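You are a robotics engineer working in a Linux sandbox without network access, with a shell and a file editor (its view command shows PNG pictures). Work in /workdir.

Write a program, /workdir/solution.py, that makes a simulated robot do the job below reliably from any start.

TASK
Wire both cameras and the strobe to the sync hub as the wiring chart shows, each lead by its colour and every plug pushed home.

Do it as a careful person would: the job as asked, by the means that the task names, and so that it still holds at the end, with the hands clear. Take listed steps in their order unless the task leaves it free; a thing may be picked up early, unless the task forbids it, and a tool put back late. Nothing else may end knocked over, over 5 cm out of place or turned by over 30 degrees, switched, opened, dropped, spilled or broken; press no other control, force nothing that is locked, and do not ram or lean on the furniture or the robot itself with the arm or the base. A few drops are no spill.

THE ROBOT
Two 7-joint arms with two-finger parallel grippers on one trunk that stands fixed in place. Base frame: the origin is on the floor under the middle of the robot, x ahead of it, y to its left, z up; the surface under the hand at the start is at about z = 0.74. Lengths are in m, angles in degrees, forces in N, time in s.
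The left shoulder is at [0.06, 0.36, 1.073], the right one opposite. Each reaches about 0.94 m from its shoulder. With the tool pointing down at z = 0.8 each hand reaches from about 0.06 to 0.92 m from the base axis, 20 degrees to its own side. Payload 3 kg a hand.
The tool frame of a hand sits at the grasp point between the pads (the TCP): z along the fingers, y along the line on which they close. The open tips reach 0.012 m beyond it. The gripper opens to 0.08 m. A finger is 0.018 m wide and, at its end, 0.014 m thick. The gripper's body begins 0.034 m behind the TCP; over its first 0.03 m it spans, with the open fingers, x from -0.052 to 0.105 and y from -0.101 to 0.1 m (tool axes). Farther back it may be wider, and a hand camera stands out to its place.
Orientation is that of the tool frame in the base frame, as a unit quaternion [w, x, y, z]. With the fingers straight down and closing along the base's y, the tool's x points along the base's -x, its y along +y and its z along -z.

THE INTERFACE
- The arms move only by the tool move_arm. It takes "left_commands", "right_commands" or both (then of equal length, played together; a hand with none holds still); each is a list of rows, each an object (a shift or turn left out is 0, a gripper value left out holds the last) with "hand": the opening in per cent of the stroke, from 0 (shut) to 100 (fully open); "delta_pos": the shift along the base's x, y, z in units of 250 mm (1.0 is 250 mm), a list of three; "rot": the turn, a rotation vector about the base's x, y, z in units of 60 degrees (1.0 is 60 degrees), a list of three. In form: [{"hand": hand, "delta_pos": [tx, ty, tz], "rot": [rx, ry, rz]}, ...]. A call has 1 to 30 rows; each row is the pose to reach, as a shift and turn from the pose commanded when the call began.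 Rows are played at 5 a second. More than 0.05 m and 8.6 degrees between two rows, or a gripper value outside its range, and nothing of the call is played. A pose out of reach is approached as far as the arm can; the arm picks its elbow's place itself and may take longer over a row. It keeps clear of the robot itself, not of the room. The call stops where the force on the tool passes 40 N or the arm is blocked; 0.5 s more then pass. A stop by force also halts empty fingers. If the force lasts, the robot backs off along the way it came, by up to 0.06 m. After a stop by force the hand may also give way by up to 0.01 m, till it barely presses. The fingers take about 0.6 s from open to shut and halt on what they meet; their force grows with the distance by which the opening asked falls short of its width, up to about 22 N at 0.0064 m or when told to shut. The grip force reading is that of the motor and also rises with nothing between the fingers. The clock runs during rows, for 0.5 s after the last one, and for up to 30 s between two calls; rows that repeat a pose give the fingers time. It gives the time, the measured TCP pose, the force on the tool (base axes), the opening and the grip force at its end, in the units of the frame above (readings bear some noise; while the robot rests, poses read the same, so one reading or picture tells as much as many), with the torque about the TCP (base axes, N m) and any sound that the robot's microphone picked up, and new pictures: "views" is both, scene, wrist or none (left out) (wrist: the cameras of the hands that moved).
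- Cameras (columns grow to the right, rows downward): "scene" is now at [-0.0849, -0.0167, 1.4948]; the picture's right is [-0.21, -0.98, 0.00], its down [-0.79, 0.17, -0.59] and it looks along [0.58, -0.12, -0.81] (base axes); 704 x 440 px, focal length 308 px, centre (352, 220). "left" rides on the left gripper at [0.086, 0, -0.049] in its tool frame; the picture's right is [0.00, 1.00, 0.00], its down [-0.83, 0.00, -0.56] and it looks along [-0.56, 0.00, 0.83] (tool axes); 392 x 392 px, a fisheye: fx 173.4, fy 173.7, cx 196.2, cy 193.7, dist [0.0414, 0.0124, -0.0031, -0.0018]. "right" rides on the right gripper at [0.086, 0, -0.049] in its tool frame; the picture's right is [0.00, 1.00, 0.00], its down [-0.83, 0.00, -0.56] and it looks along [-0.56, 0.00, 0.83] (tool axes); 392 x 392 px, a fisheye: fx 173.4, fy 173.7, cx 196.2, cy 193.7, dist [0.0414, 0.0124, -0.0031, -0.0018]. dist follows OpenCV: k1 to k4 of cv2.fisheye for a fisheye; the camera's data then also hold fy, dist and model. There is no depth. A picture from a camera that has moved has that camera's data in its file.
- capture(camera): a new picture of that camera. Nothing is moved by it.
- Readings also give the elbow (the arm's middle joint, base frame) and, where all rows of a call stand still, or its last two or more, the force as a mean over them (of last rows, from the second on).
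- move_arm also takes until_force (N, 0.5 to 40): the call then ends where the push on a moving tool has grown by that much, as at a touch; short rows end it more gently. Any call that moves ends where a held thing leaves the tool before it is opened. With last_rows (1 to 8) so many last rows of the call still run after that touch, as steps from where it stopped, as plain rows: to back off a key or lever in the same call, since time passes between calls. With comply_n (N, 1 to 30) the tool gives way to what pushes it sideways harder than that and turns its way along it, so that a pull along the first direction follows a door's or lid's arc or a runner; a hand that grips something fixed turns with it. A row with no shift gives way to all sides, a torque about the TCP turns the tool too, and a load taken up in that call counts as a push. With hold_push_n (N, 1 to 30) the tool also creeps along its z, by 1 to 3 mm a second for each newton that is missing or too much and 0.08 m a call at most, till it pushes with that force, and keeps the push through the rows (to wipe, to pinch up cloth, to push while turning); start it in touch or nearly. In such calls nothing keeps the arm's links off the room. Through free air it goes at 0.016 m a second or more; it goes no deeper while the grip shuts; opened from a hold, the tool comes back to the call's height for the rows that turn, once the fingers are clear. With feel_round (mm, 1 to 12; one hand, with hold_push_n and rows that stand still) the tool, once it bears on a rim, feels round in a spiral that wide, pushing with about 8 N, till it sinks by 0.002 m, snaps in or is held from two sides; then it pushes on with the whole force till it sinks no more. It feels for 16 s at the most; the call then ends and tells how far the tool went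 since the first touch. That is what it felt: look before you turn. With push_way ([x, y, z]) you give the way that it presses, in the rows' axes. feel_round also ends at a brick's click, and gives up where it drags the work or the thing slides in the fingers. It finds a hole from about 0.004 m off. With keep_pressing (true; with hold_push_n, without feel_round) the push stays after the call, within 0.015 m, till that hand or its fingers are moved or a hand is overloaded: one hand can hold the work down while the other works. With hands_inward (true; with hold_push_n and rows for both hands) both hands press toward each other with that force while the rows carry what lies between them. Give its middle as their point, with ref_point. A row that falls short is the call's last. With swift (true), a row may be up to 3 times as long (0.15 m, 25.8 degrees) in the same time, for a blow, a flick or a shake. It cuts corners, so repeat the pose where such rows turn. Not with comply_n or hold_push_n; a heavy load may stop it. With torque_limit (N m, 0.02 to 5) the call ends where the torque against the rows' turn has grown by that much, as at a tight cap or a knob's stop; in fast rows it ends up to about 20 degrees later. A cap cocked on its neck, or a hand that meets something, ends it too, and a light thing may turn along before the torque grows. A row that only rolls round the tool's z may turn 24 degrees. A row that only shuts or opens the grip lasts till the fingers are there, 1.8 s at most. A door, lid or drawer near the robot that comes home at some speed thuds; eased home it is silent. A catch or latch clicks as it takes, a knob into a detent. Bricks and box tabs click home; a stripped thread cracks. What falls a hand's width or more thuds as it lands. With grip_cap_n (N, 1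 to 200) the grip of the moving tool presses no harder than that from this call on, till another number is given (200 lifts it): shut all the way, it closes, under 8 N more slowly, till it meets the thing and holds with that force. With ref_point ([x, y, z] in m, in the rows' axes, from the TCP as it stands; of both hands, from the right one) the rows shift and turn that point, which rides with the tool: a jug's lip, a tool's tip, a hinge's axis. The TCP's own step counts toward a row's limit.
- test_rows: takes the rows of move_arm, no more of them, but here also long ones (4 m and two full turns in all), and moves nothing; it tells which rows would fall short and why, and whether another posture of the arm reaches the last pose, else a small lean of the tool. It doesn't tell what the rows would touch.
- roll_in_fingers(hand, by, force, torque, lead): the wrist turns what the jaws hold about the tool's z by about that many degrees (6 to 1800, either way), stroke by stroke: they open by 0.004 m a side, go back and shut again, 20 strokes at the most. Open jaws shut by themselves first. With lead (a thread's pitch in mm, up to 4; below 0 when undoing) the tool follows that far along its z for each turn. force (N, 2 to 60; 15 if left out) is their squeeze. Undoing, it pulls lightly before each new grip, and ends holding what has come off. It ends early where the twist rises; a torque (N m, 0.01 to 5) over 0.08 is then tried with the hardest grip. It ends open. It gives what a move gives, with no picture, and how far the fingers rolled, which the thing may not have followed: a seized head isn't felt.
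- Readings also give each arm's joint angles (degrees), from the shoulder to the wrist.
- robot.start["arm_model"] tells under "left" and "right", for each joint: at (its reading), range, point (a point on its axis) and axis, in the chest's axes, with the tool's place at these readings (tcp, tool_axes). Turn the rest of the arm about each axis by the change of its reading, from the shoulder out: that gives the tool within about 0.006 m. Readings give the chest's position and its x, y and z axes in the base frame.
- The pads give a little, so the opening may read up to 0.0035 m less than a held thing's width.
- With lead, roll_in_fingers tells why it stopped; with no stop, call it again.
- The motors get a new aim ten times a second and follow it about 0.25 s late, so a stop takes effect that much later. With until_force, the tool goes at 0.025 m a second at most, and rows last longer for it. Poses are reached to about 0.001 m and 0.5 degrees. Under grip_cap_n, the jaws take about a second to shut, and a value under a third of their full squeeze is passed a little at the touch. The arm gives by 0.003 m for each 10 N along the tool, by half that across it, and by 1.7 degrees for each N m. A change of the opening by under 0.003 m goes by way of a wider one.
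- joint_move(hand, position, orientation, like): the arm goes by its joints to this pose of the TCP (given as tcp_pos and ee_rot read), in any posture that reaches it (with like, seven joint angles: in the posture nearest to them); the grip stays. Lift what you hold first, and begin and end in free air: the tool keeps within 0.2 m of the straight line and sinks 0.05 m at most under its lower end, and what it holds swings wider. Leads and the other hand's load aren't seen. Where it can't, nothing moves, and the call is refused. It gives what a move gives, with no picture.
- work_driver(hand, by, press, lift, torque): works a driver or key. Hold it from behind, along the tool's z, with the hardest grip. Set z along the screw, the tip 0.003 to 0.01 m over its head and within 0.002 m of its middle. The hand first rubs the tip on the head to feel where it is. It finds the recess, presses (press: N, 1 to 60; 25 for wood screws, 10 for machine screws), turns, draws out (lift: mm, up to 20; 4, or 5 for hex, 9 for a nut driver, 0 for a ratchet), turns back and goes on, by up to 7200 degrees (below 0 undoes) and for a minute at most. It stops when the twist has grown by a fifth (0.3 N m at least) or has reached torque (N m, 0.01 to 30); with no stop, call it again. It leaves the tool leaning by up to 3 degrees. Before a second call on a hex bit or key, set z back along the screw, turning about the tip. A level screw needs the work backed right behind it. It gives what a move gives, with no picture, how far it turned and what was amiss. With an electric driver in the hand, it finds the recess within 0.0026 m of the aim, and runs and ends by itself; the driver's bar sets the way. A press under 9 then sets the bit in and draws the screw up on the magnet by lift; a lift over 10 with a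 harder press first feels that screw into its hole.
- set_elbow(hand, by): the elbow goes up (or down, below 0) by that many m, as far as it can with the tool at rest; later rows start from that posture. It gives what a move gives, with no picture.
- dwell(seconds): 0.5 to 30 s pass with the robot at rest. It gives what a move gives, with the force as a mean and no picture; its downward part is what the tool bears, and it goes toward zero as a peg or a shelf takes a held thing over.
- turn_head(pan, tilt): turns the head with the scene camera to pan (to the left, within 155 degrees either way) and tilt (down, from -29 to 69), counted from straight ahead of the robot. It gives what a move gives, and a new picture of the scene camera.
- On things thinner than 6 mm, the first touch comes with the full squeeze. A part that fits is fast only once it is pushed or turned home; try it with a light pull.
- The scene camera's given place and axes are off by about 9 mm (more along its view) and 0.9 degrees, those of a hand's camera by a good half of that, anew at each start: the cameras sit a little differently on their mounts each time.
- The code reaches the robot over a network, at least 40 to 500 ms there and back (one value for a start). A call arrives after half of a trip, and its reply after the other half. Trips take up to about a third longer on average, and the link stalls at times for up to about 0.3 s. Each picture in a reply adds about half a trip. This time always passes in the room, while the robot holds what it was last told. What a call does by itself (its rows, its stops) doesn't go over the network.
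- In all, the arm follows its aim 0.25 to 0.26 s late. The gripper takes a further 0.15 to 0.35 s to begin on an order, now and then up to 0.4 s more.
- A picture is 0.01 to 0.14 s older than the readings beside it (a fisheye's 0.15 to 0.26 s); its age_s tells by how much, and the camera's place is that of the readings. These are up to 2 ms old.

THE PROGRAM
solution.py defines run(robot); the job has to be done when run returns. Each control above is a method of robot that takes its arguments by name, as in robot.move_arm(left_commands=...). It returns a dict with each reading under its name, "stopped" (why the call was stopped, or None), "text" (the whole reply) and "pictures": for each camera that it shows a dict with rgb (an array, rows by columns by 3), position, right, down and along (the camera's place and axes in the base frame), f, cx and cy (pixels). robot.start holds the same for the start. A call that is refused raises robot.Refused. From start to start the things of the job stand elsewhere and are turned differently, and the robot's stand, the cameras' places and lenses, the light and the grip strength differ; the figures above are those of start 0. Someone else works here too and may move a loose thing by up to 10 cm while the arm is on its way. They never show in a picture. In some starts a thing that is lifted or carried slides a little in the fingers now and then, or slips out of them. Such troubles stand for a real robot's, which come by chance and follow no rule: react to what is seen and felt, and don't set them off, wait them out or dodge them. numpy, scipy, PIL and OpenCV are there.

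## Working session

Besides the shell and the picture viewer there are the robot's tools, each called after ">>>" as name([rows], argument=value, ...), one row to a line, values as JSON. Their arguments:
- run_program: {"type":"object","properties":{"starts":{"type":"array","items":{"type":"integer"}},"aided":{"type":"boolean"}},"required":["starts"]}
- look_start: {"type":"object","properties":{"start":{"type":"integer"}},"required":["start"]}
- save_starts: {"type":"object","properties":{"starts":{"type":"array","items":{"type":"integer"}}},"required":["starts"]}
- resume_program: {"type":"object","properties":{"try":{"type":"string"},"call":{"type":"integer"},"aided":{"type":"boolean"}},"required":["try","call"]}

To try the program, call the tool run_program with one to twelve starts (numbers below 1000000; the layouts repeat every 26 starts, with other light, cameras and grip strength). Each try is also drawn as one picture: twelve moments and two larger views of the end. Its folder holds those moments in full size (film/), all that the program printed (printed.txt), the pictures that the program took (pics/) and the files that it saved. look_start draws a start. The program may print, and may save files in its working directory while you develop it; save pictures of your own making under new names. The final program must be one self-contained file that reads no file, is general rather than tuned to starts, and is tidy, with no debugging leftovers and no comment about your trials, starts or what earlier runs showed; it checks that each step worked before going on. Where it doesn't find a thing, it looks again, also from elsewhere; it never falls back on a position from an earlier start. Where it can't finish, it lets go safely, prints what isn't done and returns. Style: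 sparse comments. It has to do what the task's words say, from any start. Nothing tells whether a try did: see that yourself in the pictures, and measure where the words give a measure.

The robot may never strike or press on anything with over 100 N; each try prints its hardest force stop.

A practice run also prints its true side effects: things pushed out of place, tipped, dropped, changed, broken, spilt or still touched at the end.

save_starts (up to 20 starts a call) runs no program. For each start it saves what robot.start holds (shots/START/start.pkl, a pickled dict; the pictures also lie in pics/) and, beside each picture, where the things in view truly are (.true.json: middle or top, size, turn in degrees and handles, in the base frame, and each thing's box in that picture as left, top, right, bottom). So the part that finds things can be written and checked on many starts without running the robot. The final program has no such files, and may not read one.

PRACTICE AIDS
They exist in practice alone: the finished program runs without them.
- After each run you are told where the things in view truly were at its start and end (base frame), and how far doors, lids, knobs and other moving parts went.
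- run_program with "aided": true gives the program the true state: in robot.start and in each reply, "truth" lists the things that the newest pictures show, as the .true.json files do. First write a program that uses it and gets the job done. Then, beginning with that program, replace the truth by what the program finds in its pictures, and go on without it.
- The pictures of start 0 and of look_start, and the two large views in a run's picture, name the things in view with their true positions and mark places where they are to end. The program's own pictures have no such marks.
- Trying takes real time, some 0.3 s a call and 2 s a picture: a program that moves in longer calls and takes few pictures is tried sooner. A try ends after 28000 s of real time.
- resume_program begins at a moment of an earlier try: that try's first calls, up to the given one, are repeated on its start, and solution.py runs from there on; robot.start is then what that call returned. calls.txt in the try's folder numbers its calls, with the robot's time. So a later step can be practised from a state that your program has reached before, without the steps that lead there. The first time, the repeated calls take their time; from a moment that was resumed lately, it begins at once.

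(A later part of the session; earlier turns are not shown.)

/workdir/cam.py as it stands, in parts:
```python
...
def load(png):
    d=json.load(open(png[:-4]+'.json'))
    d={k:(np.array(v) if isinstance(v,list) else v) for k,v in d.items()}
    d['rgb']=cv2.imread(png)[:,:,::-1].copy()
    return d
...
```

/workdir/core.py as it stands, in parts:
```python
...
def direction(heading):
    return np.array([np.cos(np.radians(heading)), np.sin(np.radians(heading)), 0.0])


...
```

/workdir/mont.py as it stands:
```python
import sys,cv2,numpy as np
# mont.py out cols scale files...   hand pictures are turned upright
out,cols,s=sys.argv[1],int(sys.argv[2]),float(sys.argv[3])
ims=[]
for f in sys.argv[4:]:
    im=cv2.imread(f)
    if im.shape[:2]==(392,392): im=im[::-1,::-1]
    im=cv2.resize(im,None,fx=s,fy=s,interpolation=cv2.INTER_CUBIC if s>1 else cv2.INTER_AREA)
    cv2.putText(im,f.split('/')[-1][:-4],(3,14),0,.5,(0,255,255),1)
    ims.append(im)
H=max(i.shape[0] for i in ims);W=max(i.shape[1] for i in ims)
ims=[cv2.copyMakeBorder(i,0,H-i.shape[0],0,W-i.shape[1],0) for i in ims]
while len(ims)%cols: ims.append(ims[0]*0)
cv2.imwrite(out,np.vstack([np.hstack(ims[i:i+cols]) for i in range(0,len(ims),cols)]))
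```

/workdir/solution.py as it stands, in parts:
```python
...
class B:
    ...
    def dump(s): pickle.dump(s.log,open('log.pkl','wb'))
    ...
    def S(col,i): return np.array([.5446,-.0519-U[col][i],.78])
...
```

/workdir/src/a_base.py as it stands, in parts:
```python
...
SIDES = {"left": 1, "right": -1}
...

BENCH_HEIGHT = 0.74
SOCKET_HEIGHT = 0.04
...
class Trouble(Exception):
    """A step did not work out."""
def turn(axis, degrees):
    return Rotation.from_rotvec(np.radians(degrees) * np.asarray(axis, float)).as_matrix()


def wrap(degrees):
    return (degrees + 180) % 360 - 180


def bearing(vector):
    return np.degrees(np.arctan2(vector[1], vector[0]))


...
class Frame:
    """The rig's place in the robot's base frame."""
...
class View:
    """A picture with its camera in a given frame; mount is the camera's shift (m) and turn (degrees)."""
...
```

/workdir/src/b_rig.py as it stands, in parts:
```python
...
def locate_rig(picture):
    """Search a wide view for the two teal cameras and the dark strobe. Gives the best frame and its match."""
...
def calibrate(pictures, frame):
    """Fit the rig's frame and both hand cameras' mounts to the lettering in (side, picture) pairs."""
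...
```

View /workdir/v/a.png

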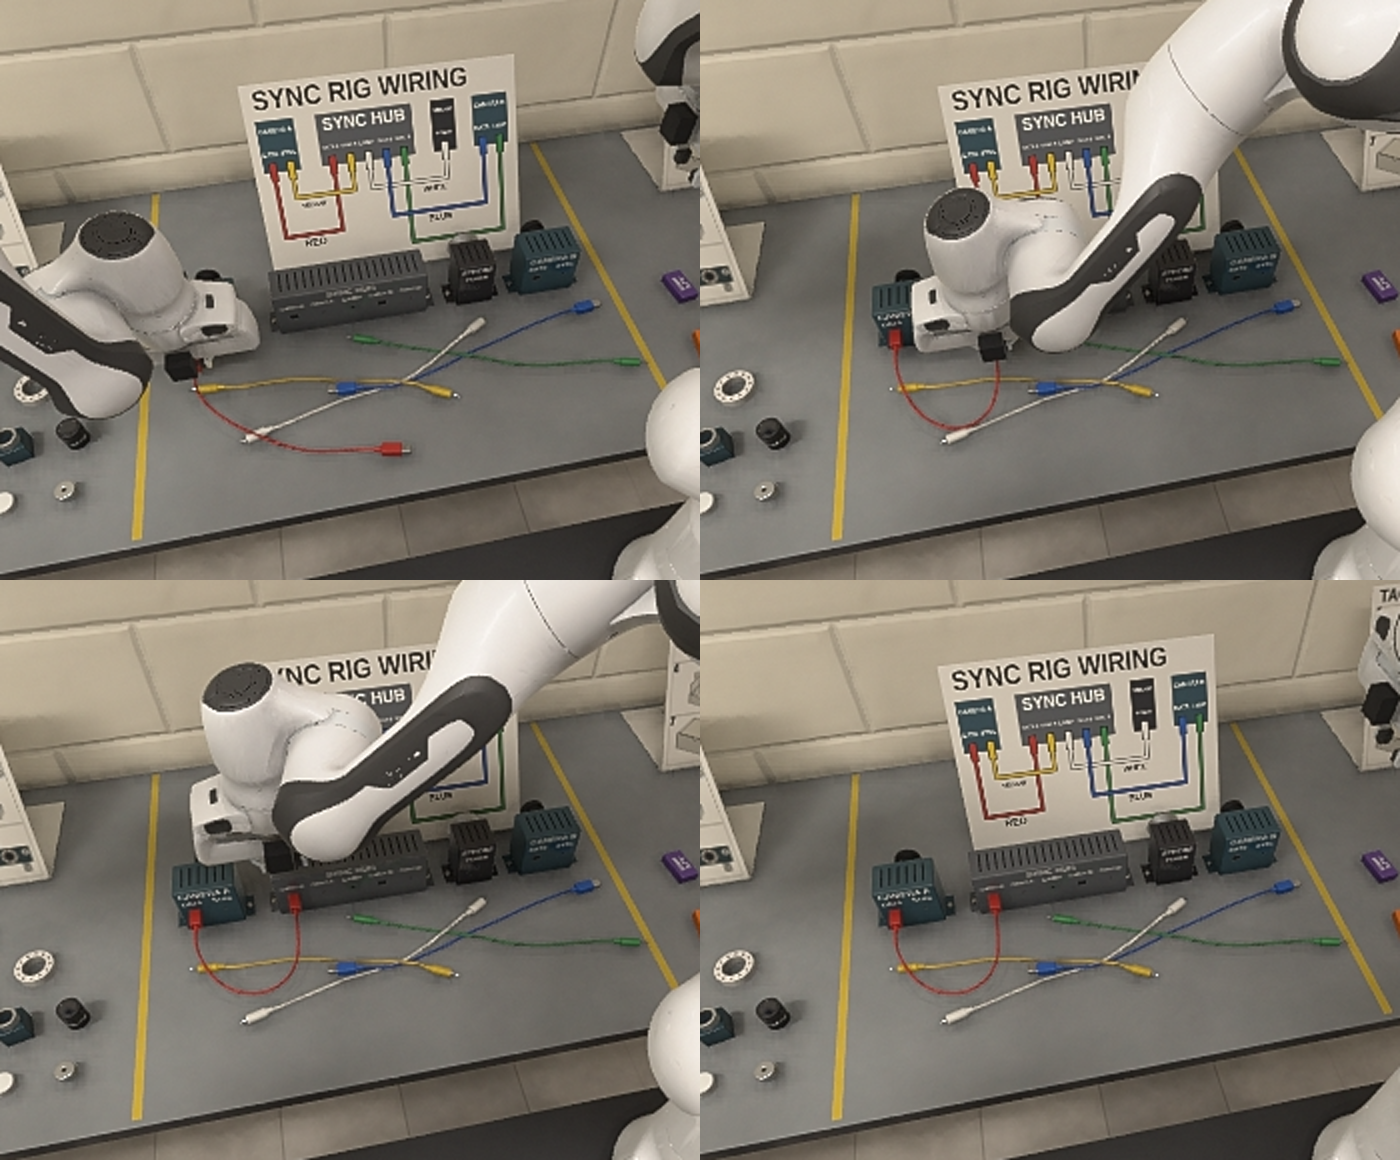

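```bash
cd /workdir && cat > src/c_arms.py <<'E'


# Moving the arms

Pose = namedtuple("Pose", "point axes")


def hand_pose(point, yaw, tilt=0.0):
    """Fingers down and leaning toward yaw by tilt, the hand's camera on the side away from yaw."""
    return Pose(np.array(point, float), turn(Z, yaw) @ turn(Y, -tilt) @ np.diag([-1.0, 1.0, -1.0]))


def shifted(pose, by):
    return Pose(pose.point + by, pose.axes)


def turn_between(start, end):
    return Rotation.from_matrix(end @ start.T).as_rotvec()


def interpolate(start, poses, step, angle):
    """Poses from start through the given ones, at most step (m) and angle (degrees) apart."""
    path = []
    for end in poses:
        shift, spin = end.point - start.point, turn_between(start.axes, end.axes)
        count = int(max(np.linalg.norm(shift) / step, np.degrees(np.linalg.norm(spin)) / angle)) + 1
        for share in np.arange(1, count + 1) / count:
            path.append(Pose(start.point + share * shift, Rotation.from_rotvec(share * spin).as_matrix() @ start.axes))
        start = end
    return path


class Linkage:
    """One arm's kinematics in the base frame."""

    def __init__(self, start, side):
        model = start["arm_model"][side]
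        chest, origin = np.array(start["chest axes"]).T, np.array(start["chest position"])
        self.zero = np.array(model["at"])
        self.low, self.high = np.array(model["range"]).T
        self.points = np.array(model["point"]) @ chest.T + origin
        self.axes = np.array(model["axis"]) @ chest.T
        self.axes /= np.linalg.norm(self.axes, axis=1, keepdims=True)
        self.tool = Pose(chest @ model["tcp"] + origin, chest @ np.array(model["tool_axes"]).T)

    def forward(self, joints):
        """The tool's pose, the Jacobian and a point on each joint."""
        turns = Rotation.from_rotvec(self.axes * np.radians(joints - self.zero)[:, None]).as_matrix()
        spin, shift, points, axes = np.eye(3), np.zeros(3), np.zeros((7, 3)), np.zeros((7, 3))
        for i in range(7):
            points[i], axes[i] = spin @ self.points[i] + shift, spin @ self.axes[i]
            spin = spin @ turns[i]
            shift = points[i] - spin @ self.points[i]
        tool = Pose(spin @ self.tool.point + shift, spin @ self.tool.axes)
        return tool, np.hstack([np.cross(axes, tool.point - points), axes]).T, points

    def solve(self, pose, joints, rounds=40, free=np.ones(7)):
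        """Joint angles for a pose by the shortest steps of the free joints, or None."""
        for _ in range(rounds):
            tool, jacobian, _ = self.forward(joints)
            error = np.concatenate([pose.point - tool.point, turn_between(tool.axes, pose.axes)])
            if np.linalg.norm(error) < 0.002:
                return joints
            jacobian = jacobian * free
            change = np.degrees(jacobian.T @ np.linalg.solve(jacobian @ jacobian.T + 1e-5 * np.eye(6), error))
            joints = joints + change * min(1, 20 / np.abs(change).max())
        return None

    def margin(self, joints):
        return min((joints - self.low).min(), (self.high - joints).min())

    def posture(self, pose, swivel=0.0):
        """An elbow-up posture for a pose with the third joint at swivel, or None."""
        reach = pose.point - self.points[0]
        swing = bearing(reach) * np.sign(self.axes[0, 2])
        joints = np.array([swing - 0.8 * swivel, 25, swivel, 120, 0, 35, 0])
        tool = self.forward(joints)[0]
        joints[6] += np.degrees(turn_between(tool.axes, pose.axes) @ self.forward(joints)[1][3:, 6])
        joints = self.solve(pose, joints, free=np.array([1, 1, 0, 1, 1, 1, 1]))
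        if joints is not None:
            middle = (self.low[6] + self.high[6]) / 2
            joints[6] = middle + wrap(joints[6] - middle)
        return joints


class Arm:
    """One arm with its hand and camera, commanded in the rig's frame."""

    def __init__(self, robot, side):
        self.robot, self.side, self.sign = robot, side, SIDES[side]
        self.linkage = Linkage(robot.start, side)
        self.reading = robot.start
        self.frame = Frame(z=BENCH_HEIGHT)
        self.mount = np.zeros(6)
        self.grip = min(self.opening, STROKE)

    @property
    def pose(self):
        w, *vector = self.reading[self.side + "_ee_rot"]
        axes = Rotation.from_quat([*vector, w]).as_matrix()
        return Pose(self.frame.point(self.reading[self.side + "_tcp_pos"]), self.frame.axes.T @ axes)

    @property
    def opening(self):
        return self.reading[self.side + "_opening"]

    @property
    def force(self):
        return np.array(self.reading[self.side + "_force"]) @ self.frame.axes

    @property
    def joints(self):
        return np.array(self.reading[self.side + "_joint angles"])

    def in_base(self, pose):
        return Pose(self.frame.origin + self.frame.axes @ pose.point, self.frame.axes @ pose.axes)

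    def rows(self, path):
        start = self.in_base(self.pose)
        return [{"hand": 100 * self.grip / STROKE,
                 "delta_pos": ((pose.point - start.point) / 0.25).tolist(),
                 "rot": (np.degrees(turn_between(start.axes, pose.axes)) / 60).tolist()}
                for pose in map(self.in_base, path)]

    def play(self, path, **options):
        self.reading = self.robot.move_arm(**{self.side + "_commands": self.rows(path)}, **options)
        return self.reading["stopped"]

    def move(self, *poses, grip=None, step=0.04, hold=0, **options):
        """Go through poses. With until_force, tells whether the hand met something on the way."""
        self.grip = self.grip if grip is None else grip
        path = interpolate(self.pose, poses or [self.pose], step, 8)
        path += path[-1:] * hold
        for first in range(0, len(path), 30):
            stopped = self.play(path[first:first + 30], **options)
            if stopped and "until_force" in options:
                return True
            if stopped and poses:
                raise Trouble(f"the {self.side} arm was stopped: {stopped}")
        if np.linalg.norm(self.pose.point - path[-1].point) > 0.008:
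            raise Trouble(f"the {self.side} arm fell short")
        return False

    def jump(self, pose, joints=None):
        """Go to a pose in free air by the joints."""
        goal = self.in_base(pose)
        joints = self.linkage.posture(goal) if joints is None else joints
        if joints is None:
            raise Trouble(f"a pose is beyond the {self.side} arm's reach")
        *vector, w = Rotation.from_matrix(goal.axes).as_quat().tolist()
        try:
            self.reading = self.robot.joint_move(
                hand=self.side, position=goal.point.tolist(), orientation=[w, *vector],
                like=np.clip(joints, self.linkage.low, self.linkage.high).tolist())
        except self.robot.Refused as refusal:
            raise Trouble(f"the {self.side} arm cannot get there: {refusal}") from None
        if self.reading["stopped"]:
            raise Trouble(f"the {self.side} arm was stopped: {self.reading['stopped']}")

    def look(self):
        return View(self.robot.capture(camera=self.side)["pictures"][self.side], self.frame, self.mount)

    def park(self):
        point = self.frame.point([0.36, 0.54 * self.sign, BENCH_HEIGHT + 0.33])
        if np.linalg.norm(self.pose.point - point) > 0.02:
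            self.jump(hand_pose(point, 0))
E
python - <<'E'
s=open('/workdir/src/a_base.py').read()
s=s.replace("BENCH_HEIGHT = 0.74","STROKE = 0.08\nBENCH_HEIGHT = 0.74")
open('/workdir/src/a_base.py','w').write(s)
E
cat > exp3.py <<'E'


def run(robot):
    np.set_printoptions(precision=4,suppress=True,linewidth=150)
    arms={s:Arm(robot,s) for s in SIDES}
    def log(a,t): print(t,a.reading['clock'],a.pose.point,a.joints.round().astype(int).tolist())
    for a in arms.values(): a.park();log(a,'park')
    frame,m=locate_rig(robot.capture(camera='scene')['pictures']['scene']);print(frame.values,m)
    pics=[]
    for a in arms.values():
        a.frame=frame;s=a.sign;y=.15 if s>0 else -.23
        a.jump(hand_pose([-.115,y,.19],0));log(a,'look')
        pics.append((a.side,a.look().picture))
        for x,dy,yaw,tilt in((-.06,0,0,10),(-.08,-.03,45,5),(-.07,.03,-45,5),(-.08,0,-100,0)):
            a.move(hand_pose([x,y+s*dy,.125],s*yaw,tilt),hold=1);log(a,'cal')
            pics.append((a.side,a.look().picture))
        a.park();log(a,'park')
    frame,mounts=calibrate(pics,frame);print(frame.values,mounts)
    for a in arms.values(): a.frame=frame;a.mount=mounts[a.side]
    a=arms['left']
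    a.jump(hand_pose([-.13,0,.15],0));a.move(grip=0.03)
    for yaw,tilt,x in((0,0,.075),(0,8,.07),(0,14,.06),(-20,0,.09),(-45,0,.11),(-70,0,.125),(-90,0,.125),(-90,8,.125),(-120,0,.135),(-150,0,.135),(-180,0,.135)):
        a.move(hand_pose([-.135,0,.05],yaw,tilt));a.move(hand_pose([-x,0,.05],yaw,tilt),hand_pose([-x,0,.022],yaw,tilt))
        hit=a.move(hand_pose([-.012,0,.022],yaw,tilt),step=.003,until_force=3);log(a,f'touch {yaw} {tilt} {hit} {a.force} {a.reading["left_torque"]}')
        a.move(hand_pose([-x,0,.022],yaw,tilt),hand_pose([-.135,0,.05],yaw,tilt))
    print(a.reading['text'][-300:])
E
cat src/*.py exp3.py > solution.py; python -c "
import pickle,solution as S,numpy as np
st=pickle.load(open('shots/0/start.pkl','rb'))
for s in S.SIDES:
  L=S.Linkage(st,s);g=S.SIDES[s]
  for p,y in (([.36,.54*g,1.07],0),([.43,.1*g,.93],0),([.6,.1*g,.93],180),([.3,.1*g,.75],90*g)):
    for sw in (0,30,-30):
      q=L.posture(S.hand_pose(p,y),sw);print(s,p,y,sw,None if q is None else q.round())
"
```

```text
left [0.36, 0.54, 1.07] 0 0 [-31. -36.   0. 153.  -0.  63. -31.]
left [0.36, 0.54, 1.07] 0 30 [-64. -41.  30. 152.  21.  67. -49.]
left [0.36, 0.54, 1.07] 0 -30 [  2. -41. -30. 152. -21.  67. -13.]
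left [0.43, 0.1, 0.93] 0 0 [ 35.  -3.   0. 146.  -0.  37.  35.]
left [0.43, 0.1, 0.93] 0 30 [  5.  -3.  30. 146.   3.  37.  33.]
left [0.43, 0.1, 0.93] 0 -30 [ 65.  -3. -30. 146.  -3.  37.  37.]
left [0.6, 0.1, 0.93] 180 0 [  26.   19.    0.  116.    0.   46. -154.]
left [0.6, 0.1, 0.93] 180 30 [  -3.   21.   30.  115.  -14.   47. -145.]
left [0.6, 0.1, 0.93] 180 -30 [  54.   21.  -30.  115.   14.   47. -164.]
left [0.3, 0.1, 0.75] 90 0 [  47.   20.    0.  161.   -0.   -0. -223.]
left [0.3, 0.1, 0.75] 90 30 [   2.   26.   30.  153.  -73.   13. -169.]
left [0.3, 0.1, 0.75] 90 -30 [ 93.  26. -30. 153.  73.  13.  83.]
right [0.36, -0.54, 1.07] 0 0 [-31. -36.   0. 153.  -0.  63. -31.]
right [0.36, -0.54, 1.07] 0 30 [-64. -41.  30. 152.  21.  67. -49.]
right [0.36, -0.54, 1.07] 0 -30 [  2. -41. -30. 152. -21.  67. -13.]
right [0.43, -0.1, 0.93] 0 0 [ 35.  -3.   0. 146.  -0.  37.  35.]
right [0.43, -0.1, 0.93] 0 30 [  5.  -3.  30. 146.   3.  37.  33.]
right [0.43, -0.1, 0.93] 0 -30 [ 65.  -3. -30. 146.  -3.  37.  37.]
right [0.6, -0.1, 0.93] 180 0 [  26.   19.    0.  116.   -0.   46. -154.]
right [0.6, -0.1, 0.93] 180 30 [  -3.   21.   30.  115.  -14.   47. -145.]
right [0.6, -0.1, 0.93] 180 -30 [  54.   21.  -30.  115.   14.   47. -164.]
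right [0.3, -0.1, 0.75] -90 0 [  47.   20.    0.  161.   -0.   -0. -223.]
right [0.3, -0.1, 0.75] -90 30 [   2.   26.   30.  153.  -73.   13. -169.]
right [0.3, -0.1, 0.75] -90 -30 [ 93.  26. -30. 153.  73.  13.  83.]
```

>>> run_program(starts=[0])

```text
start 0: the program ran to its end; ended at 113 s after 71 calls; force stops 0; side effects: none; picture: runs/007_start0/film.png
truly, at the start (base frame, m): red lead middle [0.305, -0.132, 0.743]; red plug middle [0.294, 0.041, 0.747], turned 4.0 degrees; red plug middle [0.316, -0.305, 0.747], turned -176.0 degrees; green lead middle [0.434, -0.247, 0.744]; green plug middle [0.507, -0.057, 0.746], turned -22.0 degrees; green plug middle [0.382, -0.443, 0.746], turned 165.0 degrees; white lead middle [0.421, -0.067, 0.744]; white plug middle [0.371, 0.112, 0.746], turned 16.0 degrees; white plug middle [0.496, -0.236, 0.747], turned -147.0 degrees; blue lead middle [0.451, -0.217, 0.743]; blue plug middle [0.421, -0.02, 0.747], turned -9.0 degrees; blue plug middle [0.497, -0.415, 0.747], turned -174.0 degrees; yellow lead middle [0.441, 0.007, 0.744]; yellow plug middle [0.464, 0.179, 0.746], turned -6.0 degrees; yellow plug middle [0.387, -0.157, 0.746], turned 151.0 degrees; wiring chart middle [0.749, -0.148, 0.873], turned -90.0 degrees
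truly, at the end (base frame, m): red lead middle [0.305, -0.132, 0.743]; red plug middle [0.294, 0.041, 0.747], turned 4.0 degrees; red plug middle [0.316, -0.305, 0.747], turned -176.0 degrees; green lead middle [0.436, -0.245, 0.744]; green plug middle [0.506, -0.054, 0.746], turned -21.0 degrees; green plug middle [0.379, -0.44, 0.746], turned 167.0 degrees; white lead middle [0.436, -0.065, 0.744]; white plug middle [0.37, 0.109, 0.747], turned 21.0 degrees; white plug middle [0.496, -0.242, 0.747], turned -153.0 degrees; blue lead middle [0.458, -0.216, 0.743]; blue plug middle [0.461, -0.018, 0.747], turned -20.0 degrees; blue plug middle [0.497, -0.415, 0.747], turned -171.0 degrees; yellow lead middle [0.464, 0.006, 0.744]; yellow plug middle [0.464, 0.176, 0.746], turned 6.0 degrees; yellow plug middle [0.401, -0.151, 0.746], turned 143.0 degrees; motion logger middle [0.385, -0.57, 0.748], turned -10.0 degrees
, 19, 46]
cal 12.1 [-0.0795  0.1197  0.1244] [47, 14, -8, 136, -6, 30, 89]
cal 15.5 [-0.0709  0.1804  0.1251] [23, 10, 7, 144, 0, 22, -15]
cal 17.9 [-0.0791  0.1498  0.1252] [19, 12, 15, 139, -6, 30, -61]
park 20.3 [-0.1861  0.6105  0.3299] [-31, -36, 0, 153, 0, 63, -31]
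look 22.2 [-0.1151 -0.2297  0.1899] [9, -15, 1, 160, 0, 36, 9]
cal 23.8 [-0.0592 -0.2297  0.1255] [7, 3, 0, 157, -5, 11, 12]
cal 26.0 [-0.0806 -0.1998  0.1255] [12, 1, 0, 155, -12, 22, 69]
cal 29.4 [-0.0699 -0.2612  0.1243] [5, 2, -1, 155, 11, 20, -51]
cal 31.8 [-0.0804 -0.2296  0.1257] [6, 1, 2, 155, 0, 24, -91]
park 34.2 [-0.1863 -0.4706  0.3302] [-31, -36, 0, 153, 0, 63, -31]
[ 0.5445 -0.0527  0.7398 -0.0389] {'left': array([ 0.0005,  0.0018, -0.0062, -0.0655,  0.483 ,  0.0873]), 'right': array([ 0.0004, -0.002 , -0.0029, -0.5534, -0.3151,  0.1997])}
touch 0 0 True [0.0997 0.4001 0.6   ] [-0.06, -0.02, 0.0] 47.7 [-0.0518 -0.0005  0.0237] [42, 38, 1, 114, -1, 28, 44]
touch 0 8 True [-0.1009  1.3999  2.1   ] [-0.01, -0.01, 0.01] 53.2 [-0.0538 -0.0001  0.0228] [49, 37, -5, 119, -8, 19, 52]
touch 0 14 True [-0.1001  0.1999  0.7   ] [-0.01, 0.03, -0.02] 58.2 [-0.0493 -0.0004  0.0229] [56, 38, -12, 120, -13, 14, 60]
touch -20 0 True [-0.2    -0.0001  0.7   ] [0.0, -0.01, -0.02] 65.8 [-0.0539  0.      0.0218] [39, 38, 5, 115, -6, 27, 28]
touch -45 0 True [-0.2006  0.8999  1.    ] [0.02, -0.13, 0.07] 72.5 [-0.0815  0.0006  0.0225] [36, 36, 9, 119, -13, 25, 10]
touch -70 0 True [-2.0999 -0.2014  0.    ] [-0.05, -0.09, 0.08] 78.7 [-0.0986  0.0001  0.0224] [32, 36, 14, 122, -19, 25, -10]
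touch -90 0 True [-0.5003  0.3997 -0.6   ] [0.02, -0.05, -0.01] 84.7 [-0.0999 -0.0013  0.0216] [28, 36, 17, 121, -23, 25, -27]
touch -90 8 True [-1.3999 -0.1009  1.1   ] [0.02, -0.08, 0.01] 90.5 [-0.0998  0.0006  0.0218] [23, 36, 20, 125, -21, 16, -31]
touch -120 0 True [-0.9005  0.6994 -0.3   ] [0.01, -0.08, -0.01] 97.7 [-0.0945 -0.      0.0222] [21, 38, 23, 120, -31, 28, -52]
touch -150 0 True [-1.0995 -0.8007  0.1   ] [0.0, -0.03, 0.01] 105.1 [-0.0967 -0.0004  0.0219] [16, 40, 28, 119, -37, 30, -78]
touch -180 0 True [0.  0.  0.6] [-0.01, 0.04, -0.01] 111.7 [-0.1044 -0.0002  0.0218] [12, 41, 33, 120, -44, 31, -103]
nt angles: [-30.6, -35.9, -0.4, 152.8, -0.3, 63.0, -30.9]
right_elbow: [-0.0423, -0.3023, 1.3775]
left joints allow a turn about the tool's z of: [120.0, -290.0]
chest position: [0.0002, 0.0, 1.0729]
chest axes: [[1.0, 0.0, -0.0002], [0.0, 1.0, 0.0], [0.0002, 0.0, 1.0]]
head pan, tilt: [-11.9, 53.8]
```

```bash
cd /workdir && cat > exp3.py <<'E'


def run(robot):
    np.set_printoptions(precision=4,suppress=True,linewidth=150)
    arms={s:Arm(robot,s) for s in SIDES}
    def log(a,t): print(t,a.reading['clock'],a.pose.point,a.joints.round().astype(int).tolist())
    for a in arms.values(): a.park()
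    for a in arms.values(): a.frame=Frame(.5445,-.0524,.74,0)
    a=arms['left'];y=.075
    a.jump(hand_pose([-.13,y,.15],0));a.move(grip=0.0)
    for yaw,tilt,z in((0,0,.015),(0,8,.015),(0,14,.0155),(0,8,.03),(0,8,.04),(0,0,.047),(-10,14,.0155),(-20,14,.0155),(10,14,.0155)):
        a.move(hand_pose([-.066,y,.05],yaw,tilt),hand_pose([-.066,y,z],yaw,tilt),step=.02)
        hit=a.move(hand_pose([-.012,y,z],yaw,tilt),step=.003,until_force=3);log(a,f'touch {yaw} {tilt} {hit} {a.force} {a.reading["left_torque"]}')
        a.move(hand_pose([-.066,y,z],yaw,tilt),hand_pose([-.066,y,.05],yaw,tilt))
    a.move(hand_pose([-.09,y,.06],0,0))
    b=arms['right'];b.jump(hand_pose([-.09,-.2,.12],90));b.move(hand_pose([-.12,-.13,.06],90,15),hold=2);b.look()
    a.move(hand_pose([-.09,y,.06],-90,0));b.look()
E
cat src/*.py exp3.py > solution.py
```

```text
(no output)
```

>>> run_program(starts=[0], aided=true)

```text
start 0: the program ran to its end; ended at 67 s after 37 calls; force stops 0; side effects: none; picture: runs/008_start0/film.png
truly, at the start (base frame, m): red lead middle [0.305, -0.132, 0.743]; red plug middle [0.294, 0.041, 0.747], turned 4.0 degrees; red plug middle [0.316, -0.305, 0.747], turned -176.0 degrees; green lead middle [0.434, -0.247, 0.744]; green plug middle [0.507, -0.057, 0.746], turned -22.0 degrees; green plug middle [0.382, -0.443, 0.746], turned 165.0 degrees; white lead middle [0.421, -0.067, 0.744]; white plug middle [0.371, 0.112, 0.746], turned 16.0 degrees; white plug middle [0.496, -0.236, 0.747], turned -147.0 degrees; blue lead middle [0.451, -0.217, 0.743]; blue plug middle [0.421, -0.02, 0.747], turned -9.0 degrees; blue plug middle [0.497, -0.415, 0.747], turned -174.0 degrees; yellow lead middle [0.441, 0.007, 0.744];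 yellow plug middle [0.464, 0.179, 0.746], turned -6.0 degrees; yellow plug middle [0.387, -0.157, 0.746], turned 151.0 degrees; wiring chart middle [0.749, -0.148, 0.873], turned -90.0 degrees
truly, at the end (base frame, m): red lead middle [0.305, -0.132, 0.743]; red plug middle [0.294, 0.041, 0.747], turned 4.0 degrees; red plug middle [0.316, -0.305, 0.747], turned -176.0 degrees; green lead middle [0.434, -0.247, 0.744]; green plug middle [0.507, -0.057, 0.746], turned -22.0 degrees; green plug middle [0.382, -0.443, 0.746], turned 165.0 degrees; white lead middle [0.421, -0.067, 0.744]; white plug middle [0.371, 0.112, 0.746], turned 16.0 degrees; white plug middle [0.496, -0.236, 0.747], turned -147.0 degrees; blue lead middle [0.451, -0.217, 0.743]; blue plug middle [0.421, -0.02, 0.747], turned -9.0 degrees; blue plug middle [0.497, -0.415, 0.747], turned -174.0 degrees; yellow lead middle [0.441, 0.007, 0.744]; yellow plug middle [0.464, 0.179, 0.746], turned -6.0 degrees; yellow plug middle [0.387, -0.157, 0.746], turned 151.0 degrees; wiring chart middle [0.749, -0.148, 0.873], turned -90.0 degrees
touch 0 0 True [ 0.  -0.3 -1.5] [-0.01, 0.01, 0.05] 13.2 [-0.0514  0.075   0.0151] [38, 34, 0, 125, 0, 21, 38]
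touch 0 8 True [-0.9 -0.3 -0.3] [0.01, -0.03, -0.03] 18.1 [-0.0447  0.0746  0.0152] [44, 34, -6, 128, -6, 12, 46]
touch 0 14 True [-0.3  0.1 -1.1] [0.02, 0.0, 0.0] 23.3 [-0.0388  0.0749  0.0152] [52, 35, -14, 129, -11, 6, 53]
touch 0 8 True [-0.3 -0.1  0. ] [-0.04, -0.01, 0.01] 28.2 [-0.0445  0.0759  0.0307] [45, 32, -7, 129, -7, 14, 46]
touch 0 8 False [-0.1  0.9 -0.1] [-0.03, 0.01, -0.01] 34.6 [-0.013   0.0741  0.0401] [42, 33, -6, 124, -6, 17, 43]
touch 0 0 True [-0.9  0.4  2. ] [0.09, -0.06, 0.08] 41.5 [-0.0169  0.0752  0.0469] [36, 32, 0, 120, 0, 28, 36]
touch -10 14 True [0.1 0.3 0. ] [0.04, -0.02, -0.01] 47.0 [-0.0411  0.0749  0.0152] [48, 35, -11, 130, -13, 3, 43]
touch -20 14 True [-0.9  0.3 -0.2] [0.01, 0.03, 0.01] 52.1 [-0.042   0.0752  0.0154] [43, 34, -7, 131, -16, 2, 34]
touch 10 14 True [-0.4  0.  -0.3] [-0.01, -0.06, 0.02] 57.5 [-0.0415  0.0749  0.0158] [57, 36, -18, 129, -6, 9, 59]
```

```bash
cd /workdir && ls runs/007_start0/pics | grep png | tr '\n' ' '; P=runs/007_start0/pics; python mont.py v/a.png 4 1 $P/005_left.png $P/007_left.png $P/009_left.png $P/013_left.png $P/016_right.png $P/018_right.png $P/022_right.png  runs/008_start0/pics/035_right.png; cat runs/007_start0/calls.txt | head -8; ls runs/008_start0/pics
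```

```text
000_left.png 000_right.png 000_scene.png 003_scene.png 005_left.png 008_left.png 010_left.png 013_left.png 015_left.png 019_right.png 021_right.png 023_right.png 026_right.png 028_right.png 1 2.7 s joint_move
2 4.4 s joint_move
3 4.5 s capture
4 8.4 s joint_move
5 8.5 s capture
6 9.9 s move_arm
7 10.1 s capture
8 12.1 s move_arm
000_left.json
000_left.png
000_right.json
000_right.png
000_scene.json
000_scene.png
045_right.json
045_right.png
047_right.json
047_right.png[ WARN:0@0.036] global loadsave.cpp:275 findDecoder imread_('runs/007_start0/pics/007_left.png'): can't open/read file: check file path/integrity
Traceback (most recent call last):
  File "/workdir/mont.py", line 7, in <module>
    if im.shape[:2]==(392,392): im=im[::-1,::-1]
       ^^^^^^^^
AttributeError: 'NoneType' object has no attribute 'shape'
```

View /workdir/v/a.png

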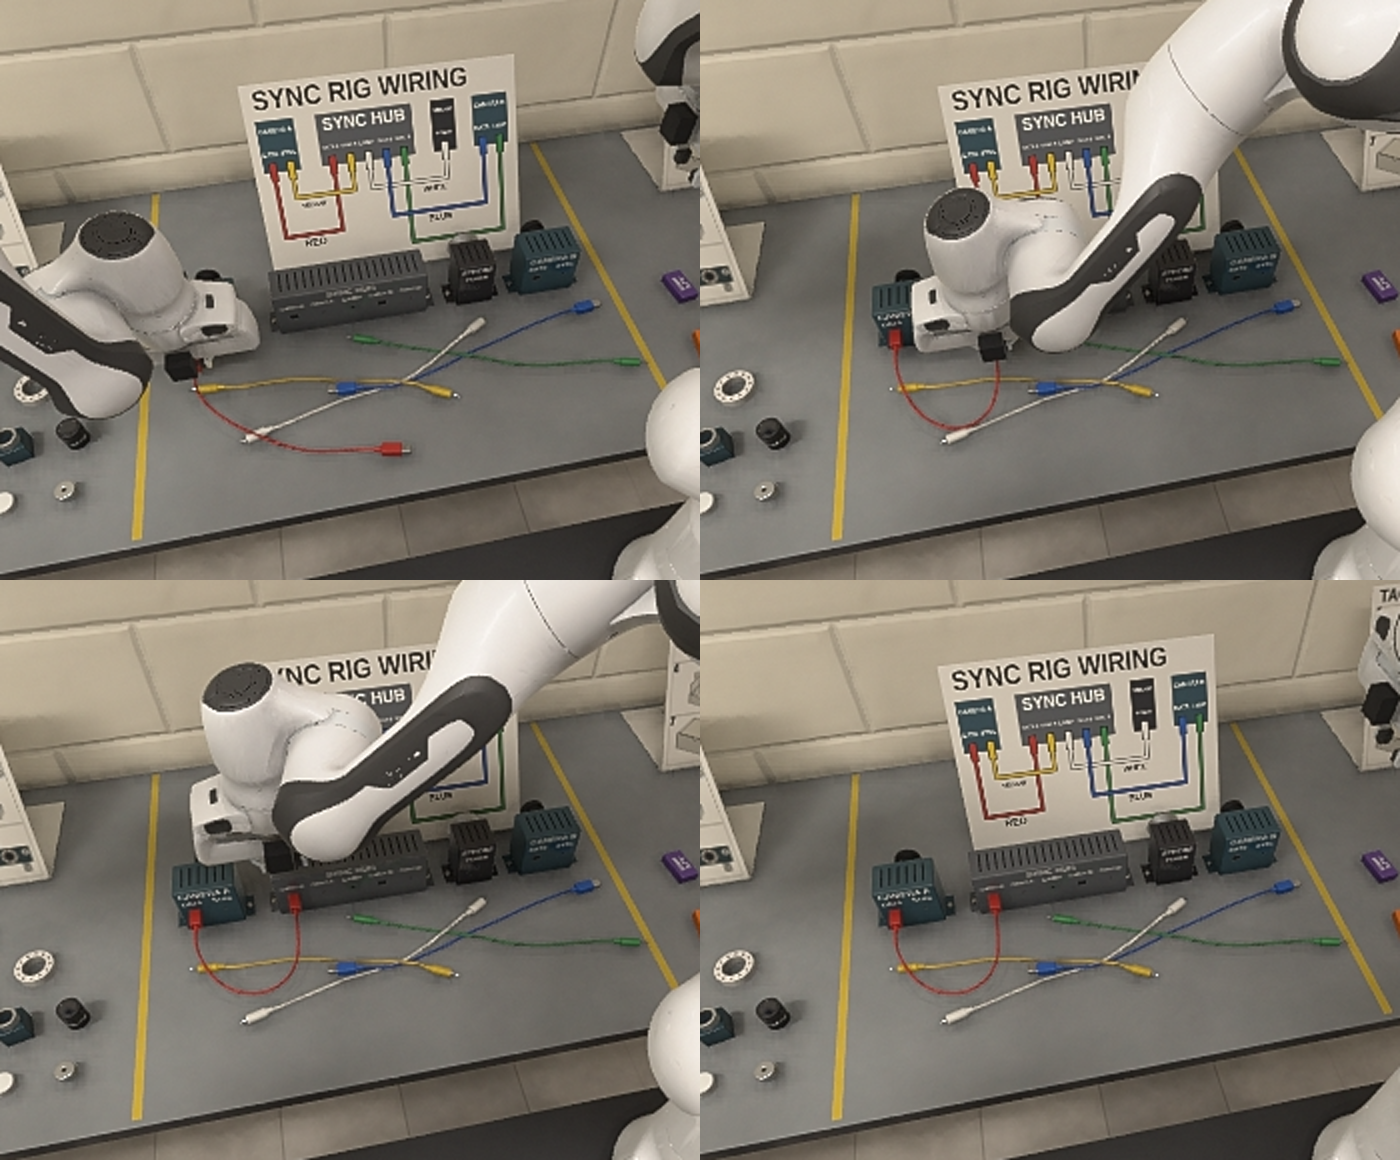

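```bash
cd /workdir && P=runs/007_start0/pics; python mont.py v/a.png 3 1.2 $P/005_left.png $P/019_right.png $P/008_left.png $P/015_left.png  runs/008_start0/pics/045_right.png runs/008_start0/pics/047_right.png
```

```text
(no output)
```

View /workdir/v/a.png

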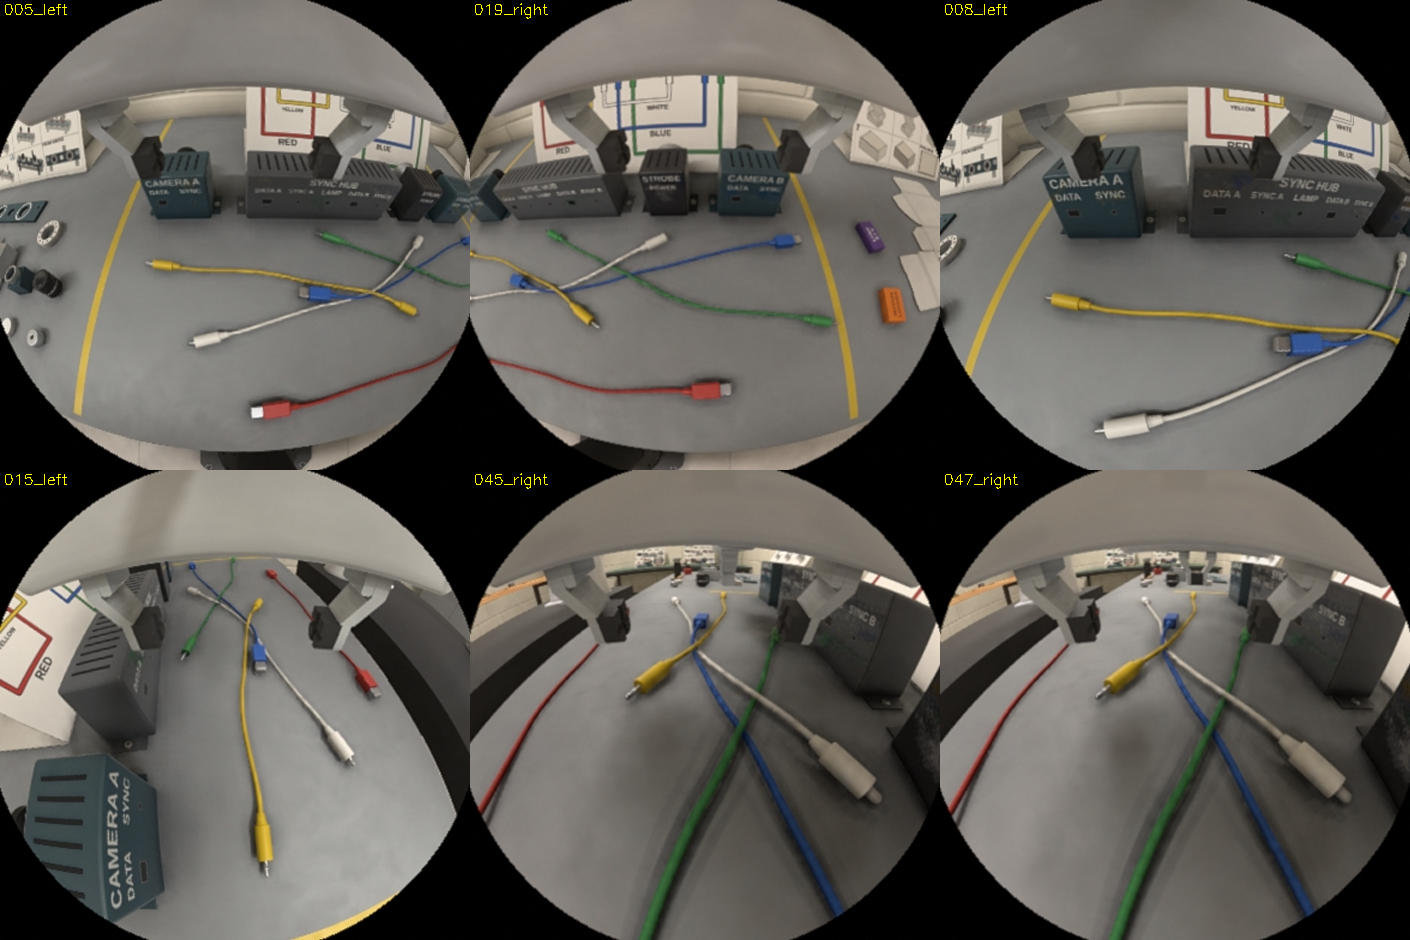

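```bash
cd /workdir && cat > devlib.py <<'E'


import pickle
PIN_=dict(red=.012,blue=.012,yellow=.013,green=.013,white=.009)
def true_plugs(reply,frame):
    o=[]
    for t in reply.get('truth',[]):
        if t['name'].endswith(' plug'):
            col=t['name'].split()[0]
            a=np.radians(t['yaw']+90);e=np.radians(t['tilt']-90);d=np.array([np.cos(a)*np.cos(e),np.sin(a)*np.cos(e),np.sin(e)])
            c=frame.point(np.array(t['centre'])+d*(.01-PIN_[col])/2);d=d@frame.axes
            o.append((col,c,bearing(d),t['tilt']-90))
    return o
def pack(p): return {k:(cv2.imencode('.png',v)[1] if k=='rgb' else v) for k,v in p.items()}
def unpack(p): return {k:(cv2.imdecode(v,1) if k=='rgb' else v) for k,v in p.items()}
E
cat > exp3.py <<'E'


def run(robot):
    np.set_printoptions(precision=4,suppress=True,linewidth=150)
    arms={s:Arm(robot,s) for s in SIDES}
    D={}
    for a in arms.values(): a.park()
    robot.turn_head(pan=0,tilt=50)
    r=robot.capture(camera='scene');D['scene']=pack(r['pictures']['scene'])
    frame,m=locate_rig(r['pictures']['scene']);D['rough']=frame.values;D['match']=m
    pics=[]
    for a in arms.values():
        a.frame=frame;s=a.sign;y=.13 if s>0 else -.23
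        a.jump(hand_pose([-.115,y,.19],0))
        pics.append((a.side,a.look().picture))
        for x,dy,yaw,tilt in((-.06,0,0,10),(-.08,-.03,45,5),(-.07,.03,-45,5),(-.08,0,-100,0)):
            a.move(hand_pose([x,y+s*dy,.125],s*yaw,tilt),hold=2)
            pics.append((a.side,a.look().picture))
        a.park()
    D['cal']=[(s,pack(p)) for s,p in pics]
    try: frame,mounts=calibrate(pics,frame)
    except Trouble as e:
        print('CAL FAIL',e);pickle.dump(D,open('data.pkl','wb'));return
    D['frame']=frame.values;D['mounts']=mounts
    for a in arms.values(): a.frame=frame;a.mount=mounts[a.side]
    D['truth']=T=true_plugs(r,frame);D['close']=[]
    rng=np.random.default_rng(int(frame.values[0]*1e5))
    for a in arms.values():
        mine=[t for t in T if (t[1][1]+frame.values[1])*a.sign>-.03 and t[1][0]<-.115]
        mine.sort(key=lambda t:rng.random()-(t[0]=='white')*.5)
        for col,c,h,pitch in mine[:2]:
            for rev in rng.permutation(2):
                yaw,tilt=h+180*rev,8*(1-2*rev)
                side=direction(h+90);side*=-np.sign(side[0])
                A=hand_pose([*(c+direction(yaw)*.07+side*.03)[:2],.105],yaw);Bp=hand_pose(c+[0,0,.045],yaw,tilt)
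                q=a.linkage.posture(a.in_base(A),15);q2=a.linkage.posture(a.in_base(Bp),15)
                if q is None or q2 is None or min(a.linkage.margin(q),a.linkage.margin(q2))<10: continue
                try:
                    a.jump(shifted(A,Z*.06),q);a.move(A,grip=.036,hold=2);v1=a.look();a.move(Pose(Bp.point+Z*.04,Bp.axes),Bp,hold=2);r2=robot.capture(camera=a.side)
                    D['close'].append((a.side,col,c,h,pitch,rev,pack(v1.picture),pack(r2['pictures'][a.side]),true_plugs(r2,frame)))
                except Trouble as e: print(e)
                a.move(shifted(a.pose,Z*.12))
                break
        a.park()
    print(frame.values,(D['rough']-frame.values),round(m,2))
    pickle.dump(D,open('data.pkl','wb'))
E
cat src/*.py devlib.py exp3.py > solution.py
```

```text
(no output)
```

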